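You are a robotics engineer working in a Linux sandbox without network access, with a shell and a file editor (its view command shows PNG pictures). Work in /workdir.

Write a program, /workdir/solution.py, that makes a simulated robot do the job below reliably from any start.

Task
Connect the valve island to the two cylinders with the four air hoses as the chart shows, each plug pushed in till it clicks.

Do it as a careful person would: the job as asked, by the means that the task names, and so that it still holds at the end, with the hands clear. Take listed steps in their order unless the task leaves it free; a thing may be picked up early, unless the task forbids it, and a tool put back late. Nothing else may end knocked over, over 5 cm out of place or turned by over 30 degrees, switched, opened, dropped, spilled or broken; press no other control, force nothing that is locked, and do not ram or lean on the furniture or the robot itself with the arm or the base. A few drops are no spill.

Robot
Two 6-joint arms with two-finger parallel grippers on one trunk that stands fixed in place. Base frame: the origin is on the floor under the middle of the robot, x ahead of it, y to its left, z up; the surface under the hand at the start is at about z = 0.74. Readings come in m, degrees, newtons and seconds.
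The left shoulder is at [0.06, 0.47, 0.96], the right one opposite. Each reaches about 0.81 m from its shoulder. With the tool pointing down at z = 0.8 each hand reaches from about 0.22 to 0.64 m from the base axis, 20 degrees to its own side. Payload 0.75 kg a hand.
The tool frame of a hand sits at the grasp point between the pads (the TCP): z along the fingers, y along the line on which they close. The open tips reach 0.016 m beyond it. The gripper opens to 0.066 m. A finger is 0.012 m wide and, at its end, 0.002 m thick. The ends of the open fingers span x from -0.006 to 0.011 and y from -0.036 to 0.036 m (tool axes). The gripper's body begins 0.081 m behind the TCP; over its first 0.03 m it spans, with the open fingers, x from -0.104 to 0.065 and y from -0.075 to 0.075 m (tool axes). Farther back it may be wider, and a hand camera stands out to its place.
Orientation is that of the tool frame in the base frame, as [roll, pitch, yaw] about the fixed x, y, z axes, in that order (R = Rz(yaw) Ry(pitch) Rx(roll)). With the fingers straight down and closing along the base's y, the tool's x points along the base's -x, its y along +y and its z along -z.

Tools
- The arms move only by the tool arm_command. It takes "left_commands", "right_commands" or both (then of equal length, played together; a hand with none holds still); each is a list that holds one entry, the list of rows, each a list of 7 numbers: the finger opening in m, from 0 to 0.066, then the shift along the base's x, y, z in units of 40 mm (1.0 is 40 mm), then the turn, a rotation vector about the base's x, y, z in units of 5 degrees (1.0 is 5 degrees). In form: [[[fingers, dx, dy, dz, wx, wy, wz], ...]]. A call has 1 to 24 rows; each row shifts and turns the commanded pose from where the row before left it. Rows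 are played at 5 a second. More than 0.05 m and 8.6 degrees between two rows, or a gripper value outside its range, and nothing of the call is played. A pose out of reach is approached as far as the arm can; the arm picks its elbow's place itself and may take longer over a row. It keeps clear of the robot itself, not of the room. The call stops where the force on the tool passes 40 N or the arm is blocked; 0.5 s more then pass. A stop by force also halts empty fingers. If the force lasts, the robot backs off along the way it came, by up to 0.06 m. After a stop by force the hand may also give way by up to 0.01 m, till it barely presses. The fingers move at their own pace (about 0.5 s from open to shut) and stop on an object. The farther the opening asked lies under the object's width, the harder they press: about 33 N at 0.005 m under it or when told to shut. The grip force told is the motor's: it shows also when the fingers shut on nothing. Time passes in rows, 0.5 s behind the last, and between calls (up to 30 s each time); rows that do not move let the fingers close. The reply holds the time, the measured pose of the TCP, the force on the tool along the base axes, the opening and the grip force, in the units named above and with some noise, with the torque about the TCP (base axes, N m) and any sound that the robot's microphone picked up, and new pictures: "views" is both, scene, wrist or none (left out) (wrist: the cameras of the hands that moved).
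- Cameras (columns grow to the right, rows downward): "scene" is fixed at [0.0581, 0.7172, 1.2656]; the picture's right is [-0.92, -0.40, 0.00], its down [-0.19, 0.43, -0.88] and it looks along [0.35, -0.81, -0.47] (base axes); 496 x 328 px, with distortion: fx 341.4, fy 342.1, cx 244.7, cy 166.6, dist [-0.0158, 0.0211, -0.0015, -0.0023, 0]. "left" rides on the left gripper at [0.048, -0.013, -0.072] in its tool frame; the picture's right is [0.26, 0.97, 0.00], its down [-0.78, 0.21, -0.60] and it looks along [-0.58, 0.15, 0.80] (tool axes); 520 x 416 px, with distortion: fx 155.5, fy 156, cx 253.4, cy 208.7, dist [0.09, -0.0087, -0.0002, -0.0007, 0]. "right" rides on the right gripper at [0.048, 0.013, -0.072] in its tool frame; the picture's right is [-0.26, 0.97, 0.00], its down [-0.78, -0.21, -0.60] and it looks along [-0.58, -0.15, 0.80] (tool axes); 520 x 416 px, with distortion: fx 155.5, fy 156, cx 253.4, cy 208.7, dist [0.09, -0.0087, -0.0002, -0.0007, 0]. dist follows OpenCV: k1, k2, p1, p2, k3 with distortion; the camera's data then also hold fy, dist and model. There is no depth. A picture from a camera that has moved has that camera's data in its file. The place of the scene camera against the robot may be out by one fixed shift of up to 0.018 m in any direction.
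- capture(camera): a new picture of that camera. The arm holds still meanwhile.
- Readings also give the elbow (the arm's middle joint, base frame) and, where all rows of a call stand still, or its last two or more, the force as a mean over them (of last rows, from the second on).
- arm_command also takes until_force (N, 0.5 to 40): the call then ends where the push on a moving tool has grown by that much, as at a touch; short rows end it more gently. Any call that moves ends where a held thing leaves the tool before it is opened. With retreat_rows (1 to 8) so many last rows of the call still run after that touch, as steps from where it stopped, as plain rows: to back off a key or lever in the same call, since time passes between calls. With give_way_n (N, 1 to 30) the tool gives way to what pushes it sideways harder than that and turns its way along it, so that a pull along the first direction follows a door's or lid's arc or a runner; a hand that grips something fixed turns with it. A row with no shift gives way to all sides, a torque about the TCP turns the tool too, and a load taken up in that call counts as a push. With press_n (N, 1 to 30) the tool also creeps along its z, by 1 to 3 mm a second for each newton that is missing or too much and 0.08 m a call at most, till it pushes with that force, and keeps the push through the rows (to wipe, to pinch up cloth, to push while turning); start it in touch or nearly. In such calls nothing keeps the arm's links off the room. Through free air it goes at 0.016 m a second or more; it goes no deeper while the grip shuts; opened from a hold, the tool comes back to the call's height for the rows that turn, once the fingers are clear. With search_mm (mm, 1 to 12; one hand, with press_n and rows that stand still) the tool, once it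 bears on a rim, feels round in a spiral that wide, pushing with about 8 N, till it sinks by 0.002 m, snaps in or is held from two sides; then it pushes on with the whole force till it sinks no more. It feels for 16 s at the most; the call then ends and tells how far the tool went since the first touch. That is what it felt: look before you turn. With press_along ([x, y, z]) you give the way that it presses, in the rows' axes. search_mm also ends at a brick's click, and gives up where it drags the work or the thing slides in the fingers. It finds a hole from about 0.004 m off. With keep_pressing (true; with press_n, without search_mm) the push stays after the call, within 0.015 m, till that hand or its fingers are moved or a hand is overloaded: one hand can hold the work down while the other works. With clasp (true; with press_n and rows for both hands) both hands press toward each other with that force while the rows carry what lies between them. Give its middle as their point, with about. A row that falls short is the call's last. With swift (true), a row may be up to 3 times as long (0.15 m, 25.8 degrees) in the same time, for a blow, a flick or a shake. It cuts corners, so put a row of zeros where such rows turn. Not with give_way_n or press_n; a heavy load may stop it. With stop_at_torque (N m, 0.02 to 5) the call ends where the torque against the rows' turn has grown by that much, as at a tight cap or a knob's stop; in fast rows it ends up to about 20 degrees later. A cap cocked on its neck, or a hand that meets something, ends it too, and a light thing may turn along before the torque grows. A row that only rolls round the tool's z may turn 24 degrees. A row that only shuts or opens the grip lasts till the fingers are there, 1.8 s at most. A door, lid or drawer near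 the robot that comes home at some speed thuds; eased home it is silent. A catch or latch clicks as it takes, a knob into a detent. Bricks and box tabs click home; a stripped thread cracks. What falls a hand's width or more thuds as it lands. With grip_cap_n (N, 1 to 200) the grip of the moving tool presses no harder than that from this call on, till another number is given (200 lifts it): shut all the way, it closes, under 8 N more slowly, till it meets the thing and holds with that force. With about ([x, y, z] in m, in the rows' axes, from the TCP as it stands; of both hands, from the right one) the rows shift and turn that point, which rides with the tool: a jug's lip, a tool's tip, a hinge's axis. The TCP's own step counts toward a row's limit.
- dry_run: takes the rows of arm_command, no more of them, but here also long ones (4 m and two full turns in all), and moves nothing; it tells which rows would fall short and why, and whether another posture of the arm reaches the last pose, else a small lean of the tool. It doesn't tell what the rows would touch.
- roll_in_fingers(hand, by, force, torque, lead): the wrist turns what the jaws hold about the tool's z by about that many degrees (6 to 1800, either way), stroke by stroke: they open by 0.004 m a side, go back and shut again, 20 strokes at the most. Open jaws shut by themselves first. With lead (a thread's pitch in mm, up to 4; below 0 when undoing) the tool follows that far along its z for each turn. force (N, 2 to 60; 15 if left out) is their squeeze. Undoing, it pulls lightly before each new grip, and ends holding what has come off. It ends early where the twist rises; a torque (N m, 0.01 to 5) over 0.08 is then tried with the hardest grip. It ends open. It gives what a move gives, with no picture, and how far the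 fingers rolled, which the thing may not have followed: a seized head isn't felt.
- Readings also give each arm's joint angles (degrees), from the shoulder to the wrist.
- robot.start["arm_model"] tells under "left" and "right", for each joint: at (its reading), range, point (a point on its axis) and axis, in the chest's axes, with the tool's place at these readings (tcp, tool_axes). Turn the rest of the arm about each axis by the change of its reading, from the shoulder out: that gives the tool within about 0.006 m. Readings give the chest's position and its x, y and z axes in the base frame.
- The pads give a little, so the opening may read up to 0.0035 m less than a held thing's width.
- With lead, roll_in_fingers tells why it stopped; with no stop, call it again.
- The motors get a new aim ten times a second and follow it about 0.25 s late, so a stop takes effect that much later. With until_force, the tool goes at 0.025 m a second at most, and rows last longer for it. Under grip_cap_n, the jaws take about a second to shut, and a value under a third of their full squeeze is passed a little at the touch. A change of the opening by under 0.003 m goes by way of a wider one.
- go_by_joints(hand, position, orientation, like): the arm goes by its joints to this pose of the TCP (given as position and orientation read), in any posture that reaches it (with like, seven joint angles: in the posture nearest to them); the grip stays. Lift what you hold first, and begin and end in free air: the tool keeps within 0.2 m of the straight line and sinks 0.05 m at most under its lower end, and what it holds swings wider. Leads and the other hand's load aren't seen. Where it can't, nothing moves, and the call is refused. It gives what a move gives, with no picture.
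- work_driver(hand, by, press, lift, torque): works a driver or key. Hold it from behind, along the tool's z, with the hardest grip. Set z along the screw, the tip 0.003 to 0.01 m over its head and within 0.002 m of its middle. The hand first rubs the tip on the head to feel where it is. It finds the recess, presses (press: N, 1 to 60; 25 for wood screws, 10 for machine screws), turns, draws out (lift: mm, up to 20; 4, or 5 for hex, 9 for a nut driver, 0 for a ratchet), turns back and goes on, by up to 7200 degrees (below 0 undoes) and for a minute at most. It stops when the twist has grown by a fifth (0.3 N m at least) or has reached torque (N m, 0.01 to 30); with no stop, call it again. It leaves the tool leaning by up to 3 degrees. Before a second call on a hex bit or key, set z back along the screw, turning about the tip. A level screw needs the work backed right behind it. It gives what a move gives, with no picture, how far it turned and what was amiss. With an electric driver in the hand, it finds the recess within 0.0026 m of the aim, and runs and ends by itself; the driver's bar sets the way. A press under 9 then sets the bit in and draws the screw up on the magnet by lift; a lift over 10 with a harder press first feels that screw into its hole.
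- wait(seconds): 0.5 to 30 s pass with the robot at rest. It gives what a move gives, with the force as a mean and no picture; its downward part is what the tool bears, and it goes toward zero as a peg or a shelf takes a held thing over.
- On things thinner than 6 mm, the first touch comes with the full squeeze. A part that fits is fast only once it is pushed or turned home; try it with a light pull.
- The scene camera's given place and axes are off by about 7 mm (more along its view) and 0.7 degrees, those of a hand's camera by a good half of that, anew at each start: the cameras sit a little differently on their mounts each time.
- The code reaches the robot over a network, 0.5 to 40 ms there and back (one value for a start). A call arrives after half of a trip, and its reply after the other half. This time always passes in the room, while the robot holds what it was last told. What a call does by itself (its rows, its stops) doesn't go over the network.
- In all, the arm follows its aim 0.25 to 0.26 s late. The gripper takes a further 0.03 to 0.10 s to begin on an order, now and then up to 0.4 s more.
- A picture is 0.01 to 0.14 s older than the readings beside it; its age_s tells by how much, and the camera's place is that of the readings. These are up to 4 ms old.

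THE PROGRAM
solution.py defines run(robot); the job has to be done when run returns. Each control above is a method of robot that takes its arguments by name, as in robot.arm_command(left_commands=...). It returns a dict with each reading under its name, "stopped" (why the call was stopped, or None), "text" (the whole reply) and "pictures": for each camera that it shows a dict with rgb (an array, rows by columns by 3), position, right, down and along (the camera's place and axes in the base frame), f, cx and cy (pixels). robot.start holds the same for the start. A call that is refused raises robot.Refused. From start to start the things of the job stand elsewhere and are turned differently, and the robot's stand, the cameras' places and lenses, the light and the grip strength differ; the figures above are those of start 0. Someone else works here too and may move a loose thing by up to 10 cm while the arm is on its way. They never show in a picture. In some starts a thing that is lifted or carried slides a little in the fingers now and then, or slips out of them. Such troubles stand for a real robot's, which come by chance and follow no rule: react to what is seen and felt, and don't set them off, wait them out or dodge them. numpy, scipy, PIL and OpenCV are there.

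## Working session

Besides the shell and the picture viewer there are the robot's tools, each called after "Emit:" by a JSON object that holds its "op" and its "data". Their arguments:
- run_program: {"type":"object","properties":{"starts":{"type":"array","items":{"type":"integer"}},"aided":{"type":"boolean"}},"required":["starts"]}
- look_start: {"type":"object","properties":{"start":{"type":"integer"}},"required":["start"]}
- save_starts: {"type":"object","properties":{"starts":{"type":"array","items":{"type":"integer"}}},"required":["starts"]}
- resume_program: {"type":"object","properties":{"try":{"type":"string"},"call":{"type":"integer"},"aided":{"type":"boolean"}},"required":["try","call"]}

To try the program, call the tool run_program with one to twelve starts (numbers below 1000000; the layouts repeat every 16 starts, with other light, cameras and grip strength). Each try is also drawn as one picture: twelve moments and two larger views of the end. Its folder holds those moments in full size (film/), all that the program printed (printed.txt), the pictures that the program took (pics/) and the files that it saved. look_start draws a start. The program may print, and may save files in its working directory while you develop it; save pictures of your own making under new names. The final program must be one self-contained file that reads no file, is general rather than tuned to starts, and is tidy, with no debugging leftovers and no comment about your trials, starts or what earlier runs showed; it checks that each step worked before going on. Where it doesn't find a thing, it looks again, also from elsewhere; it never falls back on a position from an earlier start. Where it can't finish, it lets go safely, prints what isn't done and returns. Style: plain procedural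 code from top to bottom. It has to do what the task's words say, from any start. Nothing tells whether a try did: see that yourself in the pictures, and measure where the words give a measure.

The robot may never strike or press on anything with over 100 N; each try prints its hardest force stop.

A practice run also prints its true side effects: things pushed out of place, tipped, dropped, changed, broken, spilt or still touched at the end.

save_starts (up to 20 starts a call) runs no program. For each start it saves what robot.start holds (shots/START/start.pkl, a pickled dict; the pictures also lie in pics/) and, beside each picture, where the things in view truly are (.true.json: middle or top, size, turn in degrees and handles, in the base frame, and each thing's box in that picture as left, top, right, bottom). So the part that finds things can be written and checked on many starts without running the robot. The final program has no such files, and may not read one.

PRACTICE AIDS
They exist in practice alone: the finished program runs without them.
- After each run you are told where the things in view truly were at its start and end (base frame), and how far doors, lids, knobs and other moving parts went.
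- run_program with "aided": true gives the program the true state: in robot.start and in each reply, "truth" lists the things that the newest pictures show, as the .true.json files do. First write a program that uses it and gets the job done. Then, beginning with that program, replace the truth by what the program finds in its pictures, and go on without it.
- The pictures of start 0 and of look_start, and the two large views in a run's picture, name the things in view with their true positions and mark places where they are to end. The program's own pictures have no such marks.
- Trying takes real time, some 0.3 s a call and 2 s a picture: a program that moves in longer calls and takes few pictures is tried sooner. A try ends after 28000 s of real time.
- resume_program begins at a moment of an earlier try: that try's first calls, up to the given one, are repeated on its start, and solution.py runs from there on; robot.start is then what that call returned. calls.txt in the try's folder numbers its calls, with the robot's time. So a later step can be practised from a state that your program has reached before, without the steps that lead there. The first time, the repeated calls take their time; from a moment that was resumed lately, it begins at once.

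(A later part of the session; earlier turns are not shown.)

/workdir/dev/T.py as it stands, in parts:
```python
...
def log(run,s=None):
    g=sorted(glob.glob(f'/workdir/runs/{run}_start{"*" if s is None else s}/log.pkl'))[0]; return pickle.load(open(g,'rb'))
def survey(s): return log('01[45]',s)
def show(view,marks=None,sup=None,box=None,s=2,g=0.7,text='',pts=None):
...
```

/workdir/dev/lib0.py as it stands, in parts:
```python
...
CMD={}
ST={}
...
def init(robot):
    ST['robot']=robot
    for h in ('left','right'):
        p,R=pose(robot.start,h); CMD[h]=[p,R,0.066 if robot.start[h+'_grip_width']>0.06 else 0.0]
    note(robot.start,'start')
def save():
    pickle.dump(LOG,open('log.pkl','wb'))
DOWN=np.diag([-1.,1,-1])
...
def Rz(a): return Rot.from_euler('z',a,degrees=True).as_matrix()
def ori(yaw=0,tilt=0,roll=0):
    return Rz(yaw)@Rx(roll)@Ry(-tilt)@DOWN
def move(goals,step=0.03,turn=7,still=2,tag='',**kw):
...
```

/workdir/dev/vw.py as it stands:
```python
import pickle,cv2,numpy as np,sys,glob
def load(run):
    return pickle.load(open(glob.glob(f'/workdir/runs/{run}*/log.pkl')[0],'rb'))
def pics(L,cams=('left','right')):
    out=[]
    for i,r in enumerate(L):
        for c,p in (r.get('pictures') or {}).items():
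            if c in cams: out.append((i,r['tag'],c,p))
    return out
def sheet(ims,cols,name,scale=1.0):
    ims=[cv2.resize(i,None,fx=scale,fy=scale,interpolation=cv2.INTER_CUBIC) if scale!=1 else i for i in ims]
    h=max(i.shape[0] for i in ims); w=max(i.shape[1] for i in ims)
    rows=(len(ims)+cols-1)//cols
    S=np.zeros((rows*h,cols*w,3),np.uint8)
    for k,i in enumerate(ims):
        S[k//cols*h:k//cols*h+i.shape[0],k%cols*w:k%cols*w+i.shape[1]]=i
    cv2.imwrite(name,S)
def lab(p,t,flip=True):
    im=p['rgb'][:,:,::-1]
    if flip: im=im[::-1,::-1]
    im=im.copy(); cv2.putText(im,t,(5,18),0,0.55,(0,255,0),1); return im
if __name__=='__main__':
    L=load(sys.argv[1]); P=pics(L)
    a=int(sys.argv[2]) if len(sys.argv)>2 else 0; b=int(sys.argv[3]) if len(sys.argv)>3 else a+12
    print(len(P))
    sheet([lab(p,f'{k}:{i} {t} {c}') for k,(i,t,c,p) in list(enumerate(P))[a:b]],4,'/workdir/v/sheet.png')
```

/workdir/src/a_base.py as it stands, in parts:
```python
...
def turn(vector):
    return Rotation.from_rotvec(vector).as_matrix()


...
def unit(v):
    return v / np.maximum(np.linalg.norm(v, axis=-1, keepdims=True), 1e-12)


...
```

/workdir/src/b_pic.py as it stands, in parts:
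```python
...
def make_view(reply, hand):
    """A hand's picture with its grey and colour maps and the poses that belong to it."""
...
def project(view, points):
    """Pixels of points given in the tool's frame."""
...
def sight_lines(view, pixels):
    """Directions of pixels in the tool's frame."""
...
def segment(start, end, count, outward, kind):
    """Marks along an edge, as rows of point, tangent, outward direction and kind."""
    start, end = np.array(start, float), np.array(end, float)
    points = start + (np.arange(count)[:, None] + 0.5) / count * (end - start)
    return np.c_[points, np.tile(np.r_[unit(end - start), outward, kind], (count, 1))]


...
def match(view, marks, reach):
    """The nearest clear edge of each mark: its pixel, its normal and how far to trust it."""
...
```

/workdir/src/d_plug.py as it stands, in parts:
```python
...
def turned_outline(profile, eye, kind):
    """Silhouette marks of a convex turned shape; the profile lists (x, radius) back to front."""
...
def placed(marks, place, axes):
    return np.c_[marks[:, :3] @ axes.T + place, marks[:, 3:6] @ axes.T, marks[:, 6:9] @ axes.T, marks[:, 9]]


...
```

View /workdir/v/a.png

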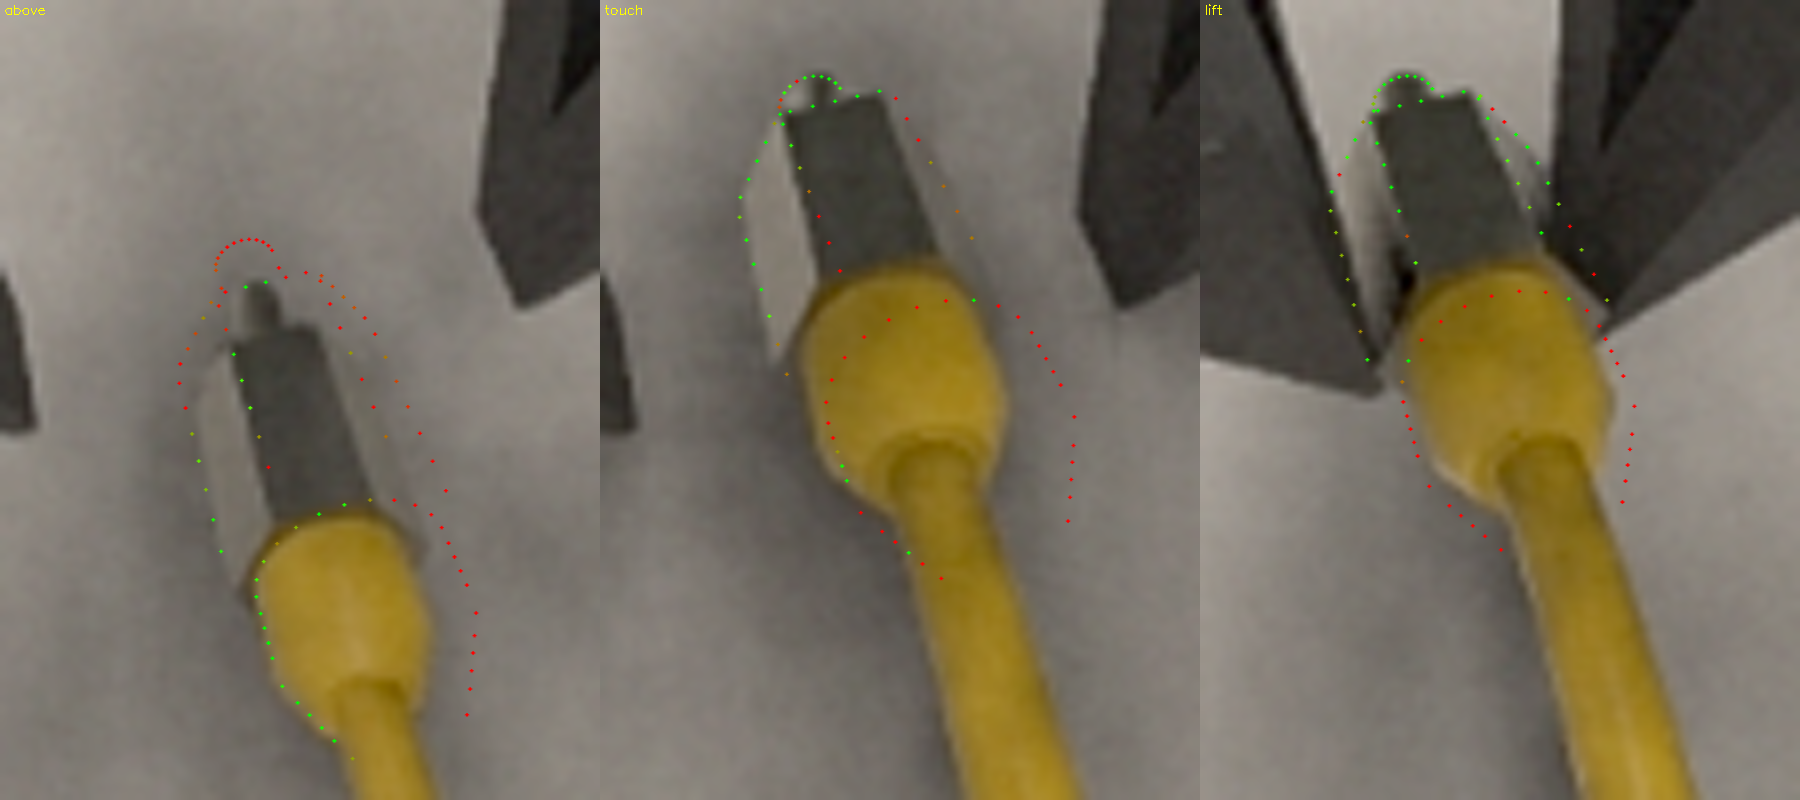

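```bash
cd /workdir; python - <<'E'
exec(open('/workdir/dev/T.py').read())
L=survey(0)
for t in L[0]['truth']: print(t)
E
cat dev/lib0.py > solution.py; cat >> solution.py <<'E'
def run(robot):
    init(robot); ST['quiet']=1
    try:
        for h in CMD: CMD[h][1]=DOWN.copy()
        P={'left':np.array([0.324,0.318,0.748]),'right':np.array([0.370,-0.377,0.748])}
        for yaw,tilt,back in ((0,0,0.02),(0,20,0.0),(0,20,0.03),(0,38,0.02),(0,38,0.04),(30,35,0.035),(60,35,0.04),(-40,35,0.035)):
            g={}
            for h,s in (('left',1),('right',-1)):
                R=ori(s*yaw,tilt); cam=R@np.array([0.048,-s*0.013,-0.072]); f=Rz(s*yaw)@np.array([1,0,0.])
                p=P[h]-cam-back*f; p[2]=0.775
                g[h]=(p,R,0.066)
            move({h:(g[h][0]+[0,0,0.03],g[h][1],0.066) for h in g})
            move(g,views='wrist',tag=f'{yaw} {tilt} {back}')
    finally:
        save()
E
```

```text
{'name': 'blue hose', 'centre': [0.417, -0.058, 0.744], 'corners': [[0.417, -0.325, 0.748], [0.418, 0.209, 0.748], [0.418, 0.209, 0.748], [0.417, -0.325, 0.748]], 'top_z': 0.748}
{'name': 'hose plug', 'centre': [0.418, 0.232, 0.748], 'size': [0.018, 0.016, 0.048], 'yaw': 0.0, 'tilt': 90, 'foot_top_z': [0.74, 0.756]}
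{'name': 'hose plug', 'centre': [0.417, -0.348, 0.748], 'size': [0.018, 0.016, 0.048], 'yaw': 180.0, 'tilt': 90, 'foot_top_z': [0.74, 0.756]}
{'name': 'yellow hose', 'centre': [0.346, 0.045, 0.748], 'corners': [[0.332, 0.296, 0.749], [0.332, 0.296, 0.749], [0.239, -0.178, 0.749], [0.239, -0.178, 0.749]], 'top_z': 0.75}
{'name': 'hose plug', 'centre': [0.324, 0.318, 0.748], 'size': [0.018, 0.016, 0.048], 'yaw': 20.0, 'tilt': 88, 'foot_top_z': [0.739, 0.757]}
{'name': 'hose plug', 'centre': [0.222, -0.194, 0.748], 'size': [0.018, 0.016, 0.048], 'yaw': 133.0, 'tilt': 88, 'foot_top_z': [0.74, 0.757]}
{'name': 'blue hose', 'centre': [0.355, -0.09, 0.746], 'corners': [[0.372, -0.354, 0.747], [0.294, 0.168, 0.748], [0.294, 0.168, 0.748], [0.372, -0.354, 0.747]], 'top_z': 0.751}
{'name': 'hose plug', 'centre': [0.286, 0.19, 0.748], 'size': [0.018, 0.016, 0.048], 'yaw': 21.0, 'tilt': 90, 'foot_top_z': [0.736, 0.759]}
{'name': 'hose plug', 'centre': [0.37, -0.377, 0.748], 'size': [0.018, 0.016, 0.048], 'yaw': 171.0, 'tilt': 92, 'foot_top_z': [0.736, 0.761]}
{'name': 'yellow hose', 'centre': [0.301, -0.003, 0.744], 'corners': [[0.378, 0.252, 0.748], [0.378, 0.252, 0.748], [0.258, -0.262, 0.748], [0.258, -0.262, 0.748]], 'top_z': 0.748}
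{'name': 'hose plug', 'centre': [0.384, 0.274, 0.748], 'size': [0.018, 0.016, 0.048], 'yaw': -14.0, 'tilt': 91, 'foot_top_z': [0.74, 0.756]}
{'name': 'hose plug', 'centre': [0.26, -0.285, 0.748], 'size': [0.018, 0.016, 0.048], 'yaw': -177.0, 'tilt': 90, 'foot_top_z': [0.74, 0.756]}
{'name': 'air line chart', 'centre': [0.726, 0.056, 0.898], 'size': [0.42, 0.193, 0.315], 'yaw': -97.0, 'tilt': 0, 'foot_top_z': [0.74, 1.055]}
```

Emit:
{"op": "run_program", "data": {"starts": [0], "aided": true}}

```text
start 0: the program ran to its end; ended at 27 s after 16 calls; force stops 0; side effects: none; picture: runs/016_start0/film.png
truly, at the start (base frame, m): blue hose middle [0.417, -0.058, 0.744]; hose plug middle [0.418, 0.232, 0.748], turned 0.0 degrees; hose plug middle [0.417, -0.348, 0.748], turned 180.0 degrees; yellow hose middle [0.346, 0.045, 0.748]; hose plug middle [0.324, 0.318, 0.748], turned 20.0 degrees; hose plug middle [0.222, -0.194, 0.748], turned 133.0 degrees; blue hose middle [0.355, -0.09, 0.746]; hose plug middle [0.286, 0.19, 0.748], turned 21.0 degrees; hose plug middle [0.37, -0.377, 0.748], turned 171.0 degrees; yellow hose middle [0.301, -0.003, 0.744]; hose plug middle [0.384, 0.274, 0.748], turned -14.0 degrees; hose plug middle [0.26, -0.285, 0.748], turned -177.0 degrees; air line chart middle [0.726, 0.056, 0.898], turned -97.0 degrees
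truly, at the end (base frame, m): blue hose middle [0.417, -0.058, 0.744]; hose plug middle [0.418, 0.232, 0.748], turned 0.0 degrees; hose plug middle [0.417, -0.348, 0.748], turned 180.0 degrees; yellow hose middle [0.346, 0.045, 0.748]; hose plug middle [0.324, 0.318, 0.748], turned 20.0 degrees; blue hose middle [0.355, -0.09, 0.746]; hose plug middle [0.286, 0.19, 0.748], turned 21.0 degrees; hose plug middle [0.37, -0.377, 0.748], turned 171.0 degrees; yellow hose middle [0.301, -0.003, 0.744]; hose plug middle [0.384, 0.274, 0.748], turned -14.0 degrees; insulating tape middle [0.77, -0.57, 0.749], turned -90.0 degrees; air line chart middle [0.726, 0.056, 0.898], turned -97.0 degrees; safety goggles middle [0.77, 0.57, 0.777], turned -75.0 degrees
```

```bash
cd /workdir; cat > dev/t7.py <<'E'
exec(open('/workdir/dev/T.py').read())
L=log('016')
ims=[]
for r in L[1:]:
    if r.get('pictures'):
        for h in HANDS:
            v=make_view(r,h); ims.append(show(v,box=(110,220,410,416),s=1.5,text=r['tag']+h))
sheet(ims,4,'/workdir/v/a.png')
E
python dev/t7.py
```

```text
(no output)
```

View /workdir/v/a.png

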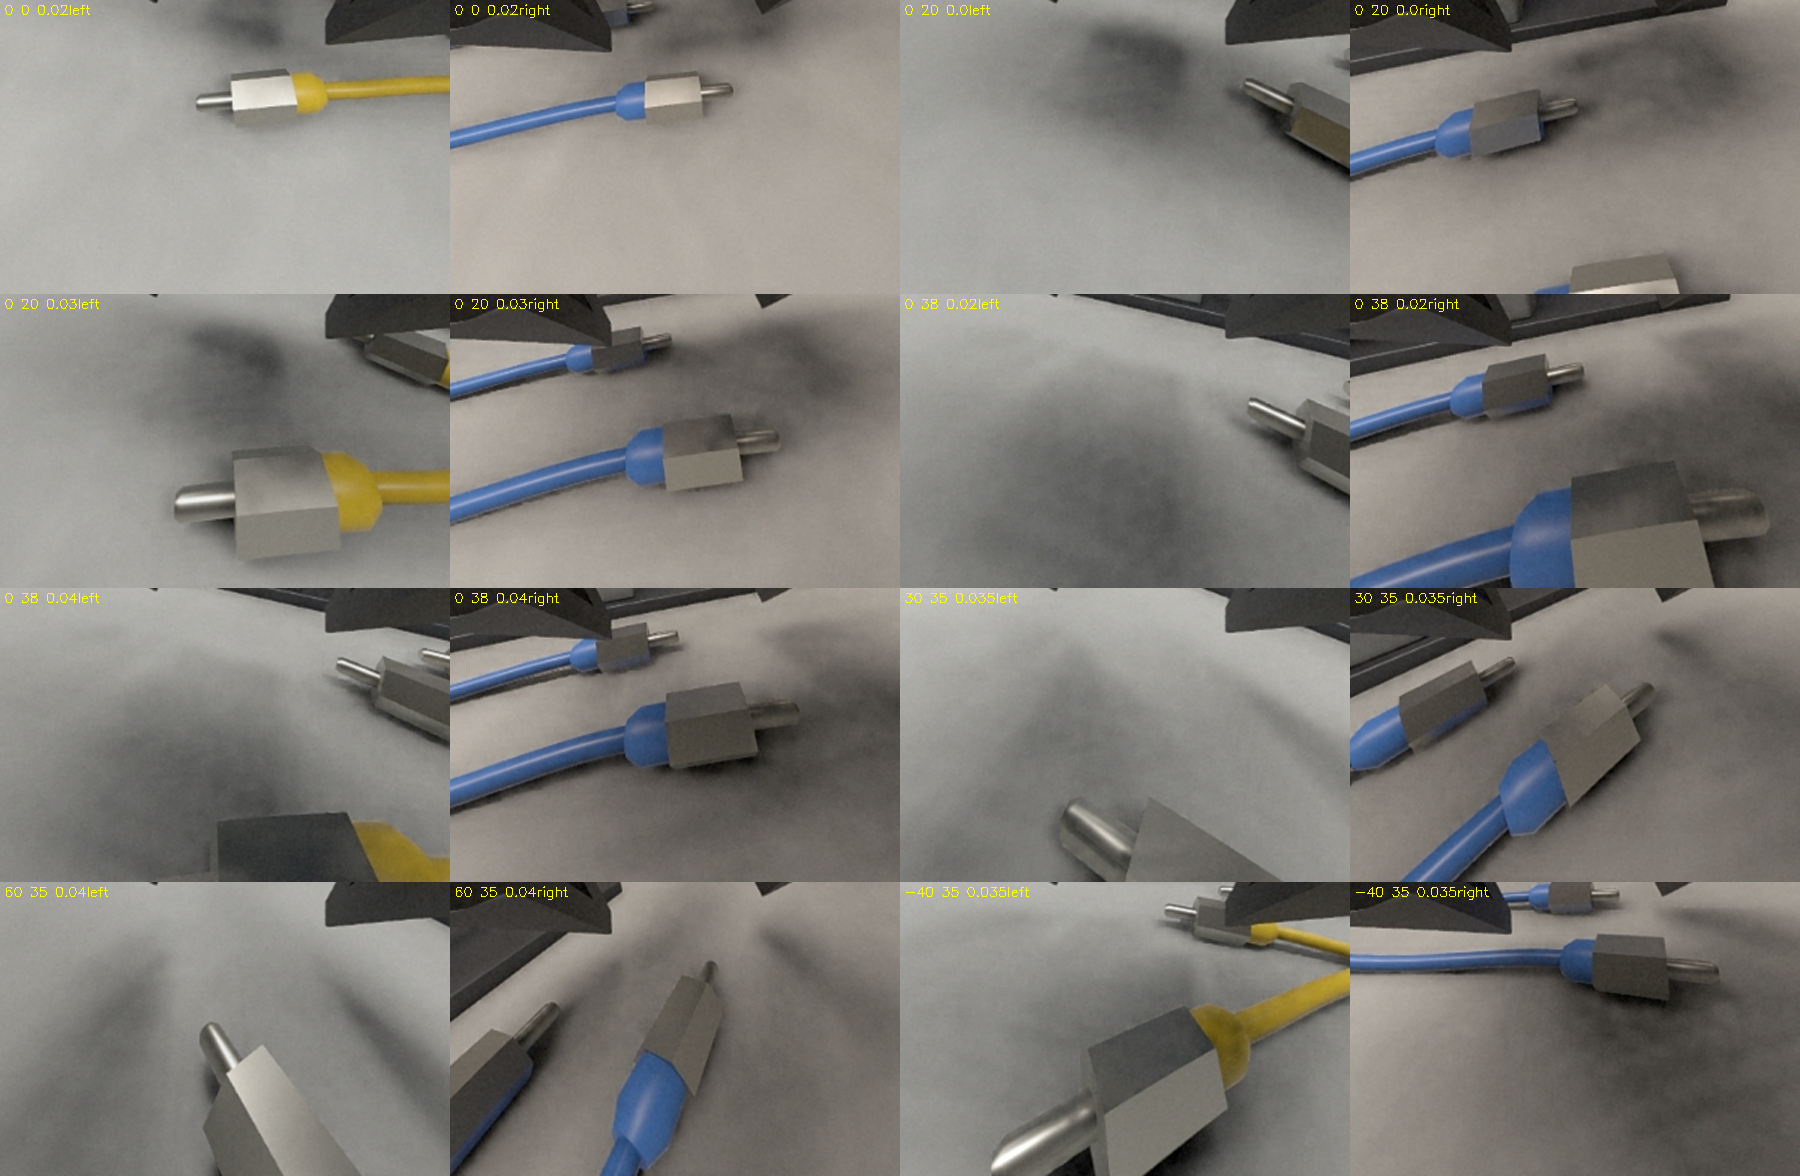

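```bash
cd /workdir; cat > dev/t8.py <<'E'
exec(open('/workdir/dev/T.py').read())
from scipy.optimize import least_squares
L=log('016'); P={r['tag']:r for r in L if r.get('pictures')}
# hand-picked tip and boot end in the flipped 1.5x crop (box 110,220)
V=[('0 0 0.02','left','yellow',(197,102),(328,91)),('0 0 0.02','right','blue',(283,89),(166,103)),('0 20 0.03','left','yellow',(175,210),(381,195)),('0 20 0.03','right','blue',(329,145),(177,164)),
   ('0 38 0.04','right','blue',(348,124),(176,150)),('30 35 0.035','right','blue',(300,98),(165,228)),('60 35 0.04','right','blue',(261,84),(185,265)),('-40 35 0.035','right','blue',(368,90),(212,78))]
names=['tip','hexf','hexr','nip','cham','tipr','boot','bootf','bend','end','endr']
d0=np.array([24,11.5,-11.5,3,1.2,2,7,7,-17,-23,4.5])*MM
def marks_of(d,colour,eye):
    g=dict(zip(names,d)); kind=COLOUR_KIND[colour]
    b=turned_outline([(g['end'],0),(g['end'],g['endr']),(g['bend'],g['boot']),(g['hexr'],g['bootf']),(g['hexr'],0)],eye,kind)
    n=turned_outline([(g['hexf'],0),(g['hexf'],g['nip']),(g['tip']-g['cham'],g['nip']),(g['tip'],g['tipr']),(g['tip'],0)],eye,STEP)
    return b,n
def model(d,colour,eye,topo):
    pass
views=[]
for tag,h,c,a,b in V:
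    v=make_view(P[tag],h)
    px=np.array([[519-(p[0]/1.5+110),415-(p[1]/1.5+220)] for p in (a,b)])
    ln=sight_lines(v,px); dn=v['tool'].T@Z
    q=ln/(-(ln@dn))[:,None]; hgt=0.047/np.linalg.norm(q[0]-q[1]); A,B=v['eye']+q*hgt
    x=unit(A-B); y=unit(np.cross(dn,x)); views.append([v,c,((A+B)/2,np.c_[x,y,np.cross(x,y)])])
# parametric marks: each mark = (profile index, t, angle) so that dims move it
def build(d,colour,eye):
    g=dict(zip(names,d)); out=[]
    def prof(g): return ([(g['end'],g['endr']),(g['bend'],g['boot']),(g['hexr'],g['bootf'])],[(g['hexf'],g['nip']),(g['tip']-g['cham'],g['nip']),(g['tip'],g['tipr'])])
    b,n=marks_of(d,colour,eye); spec=[]
    for k,m in enumerate((b,n)):
        pr=np.array(prof(g)[k])
        for row in m:
            if k==0 and row[0]<=g['end']+1e-9 and abs(row[:3]@unit(np.cross(X,eye)))<0.0038: continue
            if k==1:
                l=eye-row[:3]; cr=row[:3]+l*np.clip((g['hexf']-row[0])/l[0],0,1)
                if (eye[0]<g['hexf'] and np.hypot(cr[1],cr[2])<0.0095) or row[0]<g['hexf']+1e-4: continue
            else:
                l=eye-row[:3]; cr=row[:3]+l*np.clip((g['hexr']-row[0])/l[0],0,1)
                if eye[0]>g['hexr'] and np.hypot(cr[1],cr[2])<0.0095: continue
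            t=np.interp(row[0],pr[:,0],[0,1,2]); spec.append((k,t,unit(row[:3]*[0,1,1]))); out.append(row)
    ang=np.arange(7)*np.pi/3; C=0.009238*np.c_[np.zeros(7),np.cos(ang),np.sin(ang)]; N=unit(C[:-1]+C[1:]); f=N@eye>0.012
    hx=[]
    for i in range(6):
        if f[i] or f[i-1]: hx.append(segment(C[i]+g['hexr']*X,C[i]+g['hexf']*X,10,unit(C[i]),STEP)[1:-1])
        if f[i]:
            hx.append(segment(C[i]+g['hexf']*X,C[i+1]+g['hexf']*X,6,X+N[i],STEP)[1:-1]); hx.append(segment(C[i]+g['hexr']*X,C[i+1]+g['hexr']*X,6,-X+N[i],STEP)[1:-1])
    hx=np.vstack(hx); th=(hx[:,0]-g['hexr'])/(g['hexf']-g['hexr'])
    base=np.vstack([np.array(out),hx]); K=np.array([s[0] for s in spec]); T=np.array([s[1] for s in spec]); U=np.array([s[2] for s in spec])
    def pts(d):
        g=dict(zip(names,d)); pr=np.array(prof(g))
        x=np.where(K==0,np.interp(T,[0,1,2],pr[0,:,0]),np.interp(T,[0,1,2],pr[1,:,0])); r=np.where(K==0,np.interp(T,[0,1,2],pr[0,:,1]),np.interp(T,[0,1,2],pr[1,:,1]))
        return np.vstack([x[:,None]*X+r[:,None]*U,np.c_[g['hexr']+th*(g['hexf']-g['hexr']),hx[:,1:3]]])
    return base,pts
d=d0.copy()
for it,reach in enumerate((6,6,5,4,3,3,2,2,1.5,1.5)):
    M=[]
    for v,c,(p,R) in views:
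        base,pts=build(d,c,(v['eye']-p)@R); M.append((base,pts,*match(v,placed(base,p,R),reach)))
    def res(x):
        dd=d+x[:len(d)]*MM; o=[(dd-d0)/MM*(0.3 if it>1 else 10),[30*(dd[0]-0.024)/MM]]
        for k,((v,c,(p,R)),(base,pts,fo,no,tr)) in enumerate(zip(views,M)):
            y=x[len(d)+6*k:][:6]; o.append(((project(v,pts(dd)@(R@turn(y[3:]*DEG)).T+p+y[:3]*MM)-fo)*no).sum(1)*np.sqrt(tr)); o.append(y*0.1)
        return np.concatenate(o)
    x=least_squares(res,np.zeros(len(d)+6*len(views)),loss='cauchy',f_scale=reach*0.25,max_nfev=15).x
    d=d+x[:len(d)]*MM
    for k,w in enumerate(views):
        y=x[len(d):][6*k:][:6]; w[2]=(w[2][0]+y[:3]*MM,w[2][1]@turn(y[3:]*DEG))
    print(dict(zip(names,np.round(d/MM,2).tolist())))
ims=[]
for v,c,(p,R) in views:
    base,_=build(d,c,(v['eye']-p)@R); m=placed(base,p,R); px=project(v,p); cx,cy=int(519-px[0]),int(415-px[1])
    cy=min(cy,416-56)
    ims.append(show(v,m,match(v,m,1.5)[2],box=(cx-80,cy-55,cx+80,cy+55),s=4))
sheet(ims,3,'/workdir/v/a.png')
E
python dev/t8.py | tail -3
```

```text
{'tip': 24.0, 'hexf': 9.67, 'hexr': -13.03, 'nip': 2.99, 'cham': 1.59, 'tipr': 2.02, 'boot': 6.68, 'bootf': 6.9, 'bend': -21.26, 'end': -25.05, 'endr': 4.65}
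{'tip': 24.0, 'hexf': 9.65, 'hexr': -13.03, 'nip': 3.04, 'cham': 1.68, 'tipr': 2.04, 'boot': 6.68, 'bootf': 6.87, 'bend': -21.25, 'end': -25.13, 'endr': 4.6}
{'tip': 24.0, 'hexf': 9.66, 'hexr': -13.02, 'nip': 3.04, 'cham': 1.67, 'tipr': 2.03, 'boot': 6.67, 'bootf': 6.85, 'bend': -21.28, 'end': -25.21, 'endr': 4.54}
```

View /workdir/v/a.png

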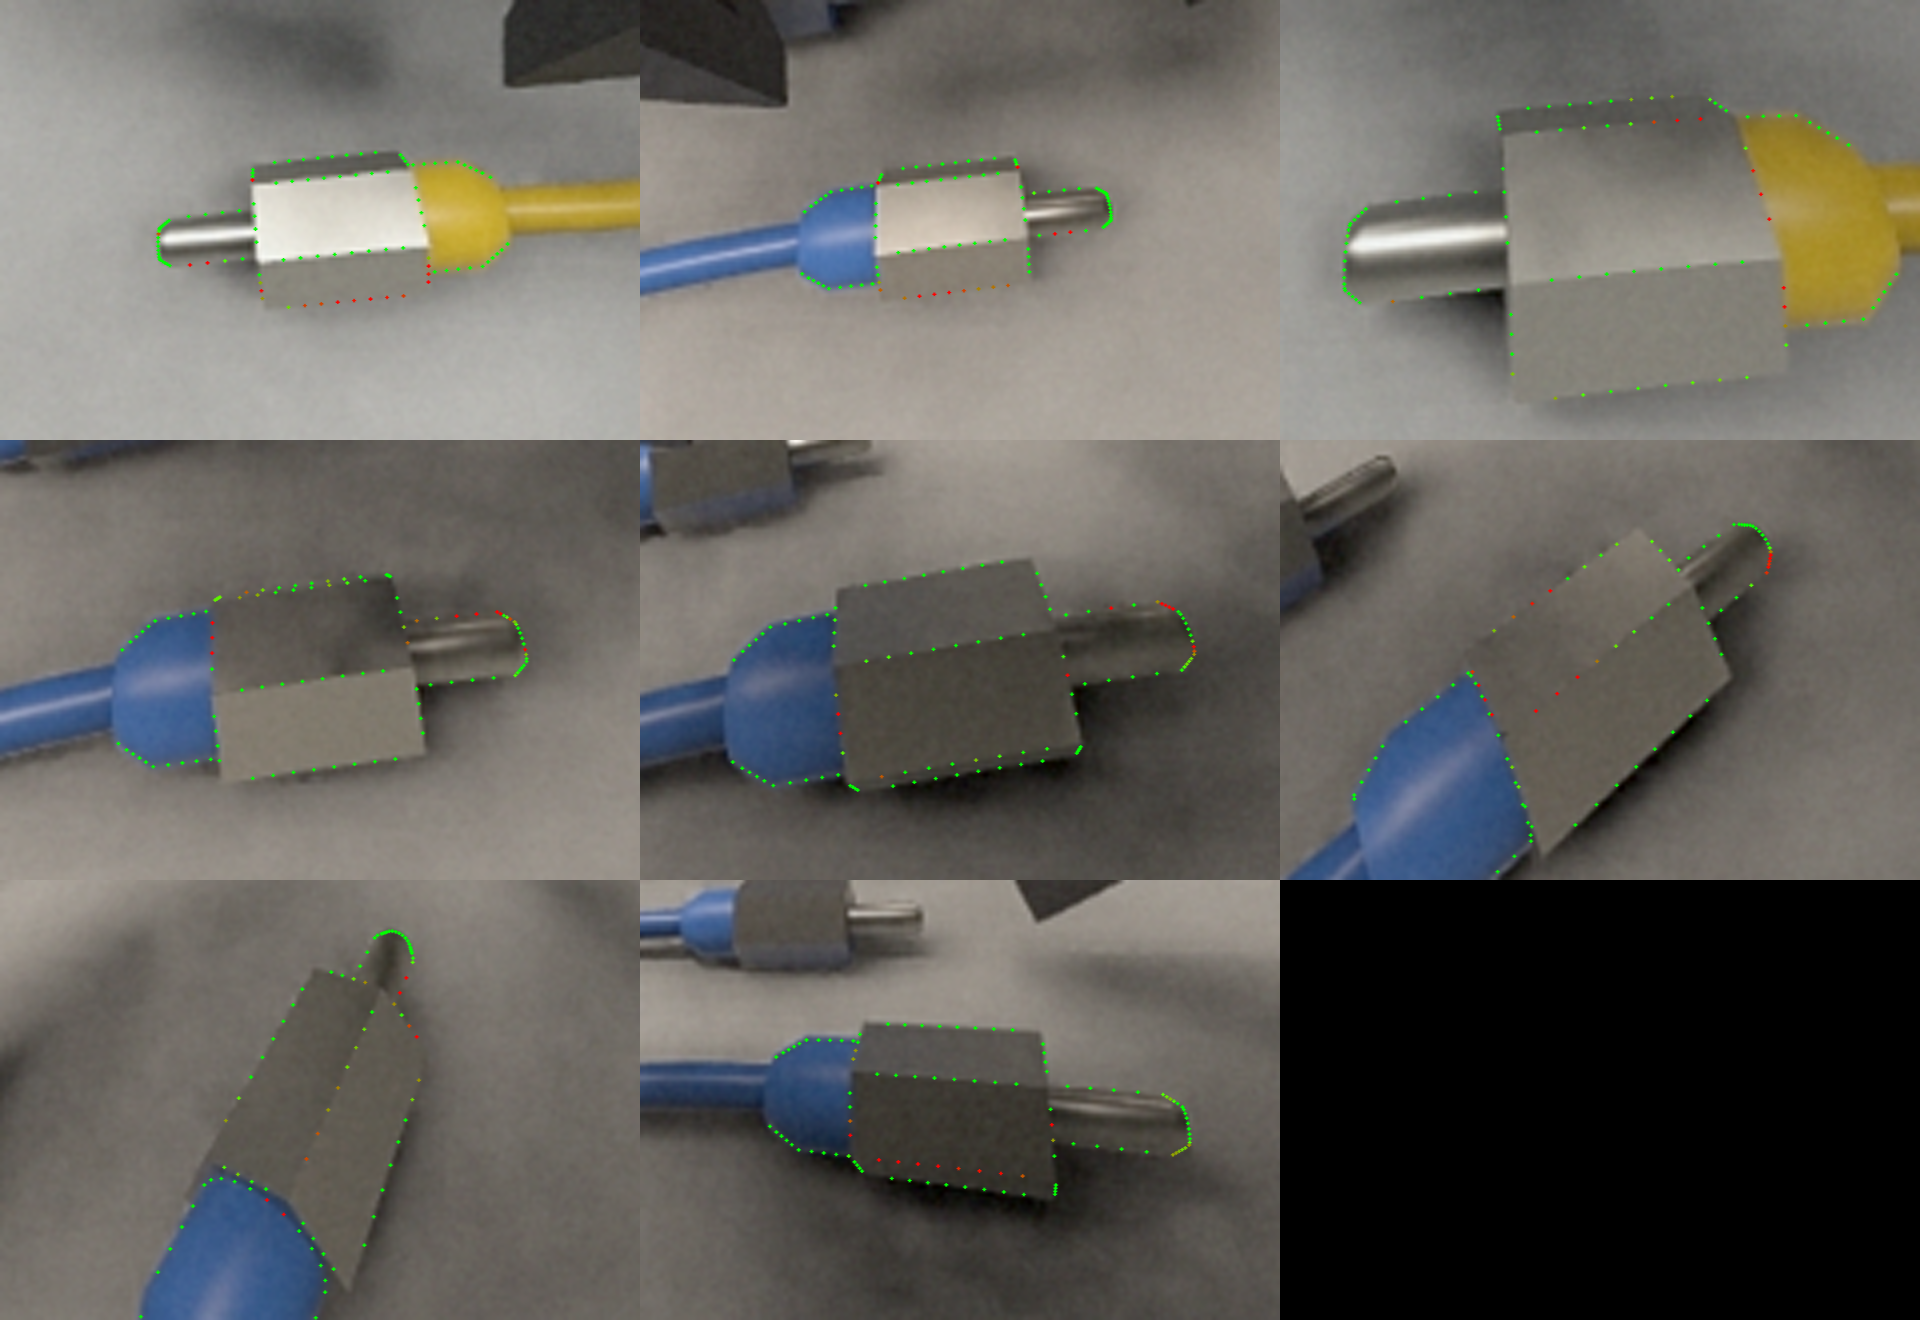

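```bash
cd /workdir; sed -n '/^BAND/,$p' runs/013_start0/solution.py | tail -60; cut -c1-220 runs/013_start0/printed.txt | head -40; python - <<'E'
exec(open('/workdir/dev/T.py').read())
L=survey(0); print(L[0]['arm_model']['left'])
E
```

```text
BAND=np.radians([0.08,0.84,0.33,0.15,0.12,0.05])
FS={}
def qnow(h):
    r=ST['r']; return ik(ST['M'][h],*pose(r,h),np.radians(np.array(r[h+'_joint angles'])[IDX]))
def qcmd(h):
    return ik(ST['M'][h],CMD[h][0],CMD[h][1],qnow(h))
def fine(h,p,R,tag='fine',extra_q=0,learn=True,**kw):
    m=ST['M'][h]; q=qnow(h); qc=qcmd(h); lag=qc-q
    c=FS.setdefault(h,lag.copy())
    c[:]=np.clip(c,lag-BAND*1.2,lag+BAND*1.2) if learn else c
    qd=ik(m,p,R,q); d=qd-q
    s=np.where(np.abs(d)>np.radians(0.04),np.sign(d),0)
    new=np.where(s!=0,qd+c+s*BAND,qc)+extra_q
    pc,Rc,_,_,_=fk(m,new)
    r=move({h:(pc,Rc,None)},tag=tag,**kw)
    q2=qnow(h); lag=new-q2; dq=q2-q
    if learn:
        mv=np.abs(dq)>np.radians(0.12)
        c[mv]+=np.where(np.abs(dq)>np.radians(1),1,0.6)[mv]*(lag-np.sign(dq)*BAND-c)[mv]
    pp,RR=pose(r,h)
    if not ST.get('quiet'): print('   want',np.degrees(d).round(2),'got',np.degrees(dq).round(2),'miss',np.round((pp-p)*1000,1))
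    return r
def run(robot):
    init(robot); ST['quiet']=1
    ST['M']=MODEL
    h='right'; m=MODEL[h]
    port=np.array([0.465,-0.180,0.788])
    def tipof(r):
        t=near(r,pose(r,h)[0]); tip,a=tip_of(t); return tip,t
    try:
        CMD[h]=[np.array([0.42,-0.175,0.785]),ori(0,20),0.0]
        R=ori(-2,20)
        r=move({h:([0.42,-0.187,0.80],R,None)},views='wrist')
        tip,t=tipof(r); arm=tip-pose(r,h)[0]
        goal=port-[0.003,0,0]-arm   # TCP
        q=qnow(h)
        qg=ik(m,goal,R,q); dq=ik(m,goal+[0.01,0,0],R,q)-qg; print('dq per 10mm',np.degrees(dq).round(2))
        sg=np.sign(dq)
        def stroke(qc,extra=0,**kw):
            back=qc-1.5*dq-sg*(2*BAND+np.radians(0.3))
            p,Rb=fk(m,back)[:2]; move({h:(p,Rb,None)},still=0,step=0.02)
            p,Rb=fk(m,qc+extra*dq)[:2]; return move({h:(p,Rb,None)},still=0,step=0.005,**kw)
        off=sg*BAND
        for i in range(5):
            r=stroke(qg+off,views='wrist'); miss=qg-qnow(h); off=off+miss
            tip,t=tipof(r); print('miss',np.round((pose(r,h)[0]-goal)*1000,1),np.degrees(miss).round(2),'tip',np.round((tip-port)*1000,1),t['yaw'],t['tilt'])
        for d in ((0,0),(1.5,0),(-1.5,0),(0,1.5),(0,-1.5),(2.5,0),(-2.5,0),(0,2.5),(0,-2.5),(3.5,0),(-3.5,0),(0,3.5),(0,-3.5)):
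            g=goal+[0,d[0]/1000,d[1]/1000]; qg=ik(m,g,R,q)
            r=stroke(qg+off,views='wrist'); tip,t=tipof(r); p0=pose(r,h)[0]
            p,Rb=fk(m,qg+off+1.1*dq)[:2]; r=move({h:(p,Rb,None)},still=0,step=0.004,views='wrist'); tip2,t=tipof(r)
            print(d,'miss',np.round((p0-g)*1000,1),'tip',np.round((tip-port)*1000,1),'->',np.round((tip2-port)*1000,1),t['yaw'],t['tilt'],'went',np.round((pose(r,h)[0]-p0)*1000,1),r[h+'_contact_force'])
            p,Rb=fk(m,qg+off-0.8*dq-sg*BAND*2)[:2]; move({h:(p,Rb,None)},still=0,step=0.005)
    finally:
        save()
dq per 10mm [-0.92  1.01 -1.94  0.8   0.57 -1.74]
miss [-3.9 -3.7 -8.4] [ 0.08 -0.78 -0.42 -0.31  0.02 -0.05] tip [-7. -4. -8.] -90.0 90
miss [ 0.1 -0.2 -1. ] [ 0.15 -0.15  0.11 -0.54  0.    1.05] tip [-3.  -0.6  0.4] -89.0 91
miss [0.2 0.  0.8] [-0.1   0.01  0.16  0.28 -0.39 -0.76] tip [-3.   0.   1.4] -90.0 91
miss [-0.6 -0.1 -1. ] [ 0.06 -0.05 -0.11 -0.34  0.2   0.68] tip [-3.   0.4  0.4] -89.0 91
miss [ 0.1 -0.3 -0.1] [-0.03 -0.01 -0.03  0.27 -0.02 -0.54] tip [-3.   0.   1.8] -90.0 92
(0, 0) miss [-0.4 -0.9  0. ] tip [-4.  -0.6  1.8] -> [4.  0.  0.4] -90.0 91 went [ 7.9  1.1 -0.9] [-11.4, -7.0, 3.8]
(1.5, 0) miss [-1.2 -0.7 -0.3] tip [-4.   1.4  0.4] -> [-0.   3.4 -1.6] -89.0 91 went [ 4.2  3.  -2.3] [-13.0, -7.5, 2.2]
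(-1.5, 0) miss [-0.7 -1.  -1. ] tip [-4.  -1.6  0.4] -> [ 4.   0.4 -0.6] -89.0 91 went [ 8.   2.6 -0.3] [-10.7, -5.3, 4.3]
(0, 1.5) miss [-0.3 -0.6 -0.5] tip [-3.  -0.6  2.8] -> [ 4.   0.  -0.6] -90.0 91 went [ 7.1  0.8 -2.2] [-9.4, -7.8, 3.7]
(0, -1.5) miss [-0.2 -0.5 -0.5] tip [-3.  -0.6 -1.2] -> [-0.1  0.  -1.9] -90.0 95 went [ 4.   1.3 -3. ] [-13.2, -9.3, 4.9]
(2.5, 0) miss [-0.1 -0.3 -1.8] tip [-3.2  2.   2.9] -> [-0.2  3.   0.9] -90.0 97 went [ 3.7  1.4 -2.2] [-13.1, -8.1, 5.8]
(-2.5, 0) miss [-0.8 -1.  -1.8] tip [-4.2 -3.   3.3] -> [ 2.8 -0.6 -0.1] -89.0 97 went [ 7.1  3.  -2.6] [-8.7, -5.7, 0.4]
(0, 2.5) miss [-0.2 -0.4 -2.4] tip [-4.2  0.   3.9] -> [-0.1  1.4  1.5] -89.0 96 went [ 4.   2.2 -2.4] [-11.5, -7.3, 4.0]
(0, -2.5) miss [-0.2 -0.6 -2.5] tip [-3.2 -1.  -0.7] -> [ 1.6 -0.4 -0.4] -91.0 101 went [ 5.7  1.  -1.8] [-10.8, -7.0, 4.0]
(3.5, 0) miss [-0.7 -0.1 -3.1] tip [-4.4  3.   3.6] -> [-0.4  4.   1.2] -90.0 100 went [ 4.5  1.6 -1.8] [-11.9, -7.0, 2.5]
(-3.5, 0) miss [ 0.2 -0.5 -2.4] tip [-3.4 -4.   4.6] -> [ 1.6 -1.   0.6] -90.0 101 went [ 5.8  3.3 -3.2] [-6.4, -4.6, 0.4]
(0, 3.5) miss [-1.  -1.4 -3.6] tip [-5.4 -1.   6.2] -> [0.6 1.  3.2] -90.0 100 went [ 5.4  2.8 -3. ] [-11.3, -6.9, 1.9]
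(0, -3.5) miss [ 0.  -0.7 -3.7] tip [-3.4 -1.  -0.8] -> [ 2.2 -1.8  0.2] -92.0 105 went [ 7.   0.4 -1.7] [-10.4, -7.4, 2.9]
{'at': [51.13, 12.29, 0.0, 83.84, -0.05, 84.77, 50.92], 'range': [[-175.0, 175.0], [-104.0, 70.0], [0.0, 0.0], [2.0, 178.0], [-175.0, 175.0], [-105.0, 126.0], [-175.0, 175.0]], 'point': [[0.06, 0.47, -0.048], [0.06, 0.47, 0.0], [0.06, 0.47, 0.0], [0.1366, 0.375, 0.2805], [0.2613, 0.2202, 0.2591], [0.3237, 0.1427, 0.2484], [0.3228, 0.1441, 0.1437]], 'axis': [[0.0, 0.0, -1.0], [0.7786, 0.6275, 0.0], [0.0, 0.0, 0.0], [0.7786, 0.6275, 0.0], [-0.6239, 0.7742, 0.1067], [0.7787, 0.6274, 0.0008], [0.0092, -0.0126, 0.9999]], 'slides': [False, False, False, False, False, False, False], 'tcp': [0.322, 0.1453, 0.0487], 'tool_axes': [[-1.0, 0.0031, 0.0084], [0.0032, 0.9999, 0.0126], [-0.0084, 0.0126, -0.9999]]}
```

```bash
cd /workdir; for r in 008 009 012; do echo == $r; sed -n '/^def run/,$p' runs/${r}_start0/solution.py; grep -E "want" runs/${r}_start0/printed.txt | cut -c1-160 | head -24; done
```

```text
== 008
def run(robot):
    init(robot); ST['quiet']=1
    ST['M']=MODEL
    h='left'
    try:
        CMD[h]=[np.array([0.43,0.175,0.785]),ori(0,0),0.0]
        port=np.array([0.465,0.180,0.790])
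        R=ori(0,6)
        r=fine(h,pose(ST['r'],h)[0]+[0,0,0.01],R,tag='level',views='wrist')
        for i in range(6):
            t=near(r,pose(r,h)[0]); tip,a=tip_of(t); e=port-[0.004,0,0]-tip
            print('tip',np.round(tip,4),t['yaw'],t['tilt'],'e',np.round(e*1000,1))
            if np.abs(e[1:]).max()<0.0008 and abs(e[0])<0.002: break
            r=fine(h,pose(r,h)[0]+e,R,views='wrist',still=0)
        p0=pose(r,h)[0]
        for i in range(12):
            r=fine(h,p0+[0.002*(i+1),0,0],R,step=0.002,tag='push',views='wrist',learn=i<2)
            t=near(r,pose(r,h)[0]); tip,a=tip_of(t)
            print('tip',np.round((tip-port)*1000,1),t['yaw'],t['tilt'],r.get(h+'_mean force'),extra(r))
            if np.linalg.norm(r[h+'_contact_force'])>30: break
    finally:
        save()
   want [ 1.58 -3.85  5.35 -5.1  -6.73  5.55] got [ 1.59 -3.11  4.74 -4.83 -6.38  5.28] miss [ 0.  -0.9 -3.6]
   want [-0.68 -0.06 -3.21  0.05  2.71 -0.82] got [-0.57 -0.09 -2.75 -0.04  2.47 -0.23] miss [-2.   0.7 -1.7]
   want [-0.04  0.07 -0.59  0.09  0.35 -0.53] got [-0.09  0.1  -0.65  0.2   0.3  -0.76] miss [ 0.4 -0.2  0. ]
   want [-0.06 -0.01  0.12 -0.11 -0.04  0.12] got [-0.17  0.01  0.09 -0.19 -0.11  0.06] miss [1.  0.6 0. ]
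   want [-0.18  0.28 -0.54  0.13  0.32 -0.28] got [-0.16  0.39 -0.6   0.03  0.34 -0.3 ] miss [ 0.1  0.  -0.6]
   want [-0.18  0.13 -0.39  0.12  0.19 -0.17] got [-0.04  0.21 -0.45  0.02  0.37 -0.17] miss [-0.9 -0.4 -0.4]
   want [-0.29  0.17 -0.41  0.13  0.02 -0.19] got [-0.13  0.24 -0.34  0.39  0.1  -0.38] miss [-2. -1. -1.]
   want [-0.32  0.17 -0.54 -0.22  0.13  0.  ] got [-0.09  0.34 -0.47 -0.2   0.26  0.23] miss [-2.3 -0.7 -1.8]
   want [-0.38  0.08 -0.54  0.    0.08 -0.41] got [-0.02  0.11 -0.22 -0.    0.25 -0.02] miss [-4.  -0.7 -1.8]
   want [-0.51  0.22 -0.8   0.04  0.05 -0.57] got [-0.1   0.1  -0.19  0.02  0.08 -0.22] miss [-5.  -0.5 -1.8]
   want [-0.57  0.37 -1.09  0.04  0.19 -0.54] got [-0.02  0.17 -0.33 -0.01  0.31  0.08] miss [-6.4 -0.7 -1.8]
   want [-0.7   0.45 -1.23  0.08  0.1  -0.79] got [-0.16  0.29 -0.54  0.04  0.36 -0.51] miss [-6.5 -0.5 -1.9]
   want [-0.68  0.41 -1.18  0.06 -0.04 -0.47] got [ 0.01  0.2  -0.43 -0.01  0.64 -0.1 ] miss [-8.5 -0.4 -1.8]
   want [-0.84  0.47 -1.24  0.11 -0.46 -0.55] got [-0.01  0.19 -0.39  0.07  0.55 -0.07] miss [-10.5  -0.4  -1.8]
== 009
def run(robot):
    init(robot); ST['quiet']=1
    ST['M']=MODEL
    h='right'
    try:
        CMD[h]=[np.array([0.42,-0.175,0.785]),ori(0,20),0.0]
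        port=np.array([0.465,-0.180,0.788])
        R=ori(-2,20)
        r=fine(h,pose(ST['r'],h)[0]+[0,0,0.01],R,tag='level',views='wrist')
        for i in range(6):
            t=near(r,pose(r,h)[0]); tip,a=tip_of(t); e=port-[0.004,0,0]-tip
            print('tip',np.round(tip,4),t['yaw'],t['tilt'],'e',np.round(e*1000,1))
            if np.abs(e[1:]).max()<0.0008 and abs(e[0])<0.002: break
            r=fine(h,pose(r,h)[0]+e,R,views='wrist',still=0)
        p0=pose(r,h)[0]
        for i in range(16):
            r=fine(h,p0+[0.002*(i+1),0,0],R,step=0.002,tag='push',views='wrist',learn=i<2)
            t=near(r,pose(r,h)[0]); tip,a=tip_of(t)
            print('tip',np.round((tip-port)*1000,1),t['yaw'],t['tilt'],r.get(h+'_mean force'),extra(r))
            if np.linalg.norm(r[h+'_contact_force'])>32: break
    finally:
        save()
   want [ 0.25 -1.46  0.4  -0.64  0.69  2.39] got [ 0.23 -1.06  0.27 -0.4   0.39  2.43] miss [-0.1  0.8 -2.7]
   want [-2.42 -0.5  -1.26  1.3   0.88 -3.97] got [-2.36 -0.31 -1.52  1.54  1.39 -4.03] miss [-0.6 -0.1 -0.8]
   want [ 0.08 -0.14  0.21 -0.28 -0.47  0.23] got [ 0.09 -0.14  0.16 -0.76 -0.52  0.71] miss [1.1 0.  0.5]
   want [-0.12 -0.05  0.21  0.43 -0.09 -0.51] got [ 0.02 -0.09  0.23  0.75 -0.19 -1.04] miss [-1.   1.5  0.1]
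   want [-0.12 -0.04 -0.04 -0.26  0.2   0.45] got [-0.08 -0.13  0.33 -0.4  -0.1   0.77] miss [-1.2 -0.5 -0.8]
   want [ 0.03  0.14 -0.42  0.12  0.32 -0.23] got [ 0.01  0.25 -0.4   0.06  0.65 -0.17] miss [-0.6 -1.5 -1.1]
   want [ 0.13 -0.19  0.    0.07 -0.24  0.02] got [-0.   -0.27 -0.04 -0.06 -0.34 -0.03] miss [ 1.4 -0.3  1. ]
   want [-0.22  0.27 -0.57  0.48  0.39 -0.67] got [-0.12  0.56 -0.75  0.75  0.57 -0.69] miss [-0.9  0.6 -1.8]
   want [-0.28 -0.09 -0.21 -0.11 -0.07 -0.33] got [-0.2   0.04 -0.35 -0.02  0.07 -0.43] miss [-0.3  0.6 -0.5]
   want [-0.26  0.07 -0.24  0.07 -0.03 -0.25] got [-0.39  0.14 -0.03  0.23 -0.42 -0.34] miss [-0.2 -0.6 -1.4]
   want [-0.05  0.14 -0.6  -0.    0.51 -0.25] got [ 0.03  0.18 -0.37  0.05  0.47 -0.15] miss [-1.7 -0.4 -1.4]
   want [-0.27  0.17 -0.63  0.11  0.16 -0.45] got [ 0.02  0.15 -0.26 -0.05  0.22  0.13] miss [-3.1 -0.1 -1.5]
   want [-0.47  0.23 -0.77  0.31  0.05 -0.92] got [-0.12  0.22 -0.38  0.35  0.29 -0.43] miss [-4.1 -0.1 -1.9]
   want [-0.53  0.22 -0.78  0.12 -0.12 -0.82] got [-0.17  0.27 -0.51  0.13  0.23 -0.42] miss [-3.8  0.  -1.9]
   want [-0.53  0.16 -0.67  0.15 -0.23 -0.74] got [-0.09  0.14 -0.33  0.37  0.3  -0.25] miss [-5.1  0.1 -1.9]
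   want [-0.61  0.23 -0.74 -0.07 -0.41 -0.83] got [-0.08  0.26 -0.25  0.11  0.07 -0.25] miss [-6.3  0.1 -3. ]
   want [-0.71  0.18 -0.9  -0.02 -0.35 -0.91] got [-0.02  0.23 -0.3   0.05  0.25 -0.17] miss [-7.7  0.2 -3.7]
   want [-0.86  0.15 -1.    0.09 -0.47 -1.08] got [-0.09  0.16 -0.27  0.52  0.22 -0.53] miss [-9.5  0.4 -4.2]
   want [-0.95  0.21 -1.15 -0.27 -0.56 -0.89] got [-0.04  0.1  -0.12  0.31  0.11 -0.3 ] miss [-11.6   0.5  -4.7]
   want [-1.08  0.32 -1.44 -0.43 -0.54 -0.92] got [-0.04  0.29 -0.39  0.18  0.35 -0.2 ] miss [-13.    0.6  -5.6]
   want [-1.21  0.25 -1.47 -0.46 -0.75 -1.05] got [-0.05  0.26 -0.32  0.25  0.23 -0.26] miss [-14.5   0.8  -6.5]
   want [-1.33  0.21 -1.56 -0.55 -0.85 -1.11] got [-0.03  0.13 -0.26  0.27  0.29 -0.28] miss [-16.3   0.9  -6.7]
   want [-1.46  0.3  -1.73 -0.67 -1.01 -1.16] got [-0.19  0.26 -0.39  0.24  0.11 -0.4 ] miss [-16.6   0.8  -7.3]
== 012
def run(robot):
    init(robot); ST['quiet']=1
    ST['M']=MODEL
    h='right'; m=MODEL[h]
    try:
        r=robot.arm_command(right_commands=[[[0,0,0,0,0,0,0]]*3],press_n=1,press_along=[1,0,0]); note(r,'relax')
        # a force stop would reset the command; here the command is tracked by its changes only
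        q0=qnow(h); CMD[h][0],CMD[h][1]=fk(m,q0)[:2]
        rng=np.random.default_rng(0)
        for j in range(6):
            for s in (1,-1):
                dq=np.zeros(6); dq[j]=np.radians(s*[2.0,3.0,2.0,2.5,1.5,1.5][j])
                p,R=fk(m,q0+dq)[:2]
                r=move({h:(p,R,None)},still=5,step=0.01,turn=2,tag='j%d%+d'%(j,s))
                print(j,s,np.degrees(qnow(h)-q0).round(2),r.get(h+'_mean force'),r[h+'_moment'],r['stopped'])
            p,R=fk(m,q0)[:2]
            r=move({h:(p,R,None)},still=5,step=0.01,turn=2,tag='zero')
    finally:
        save()
```

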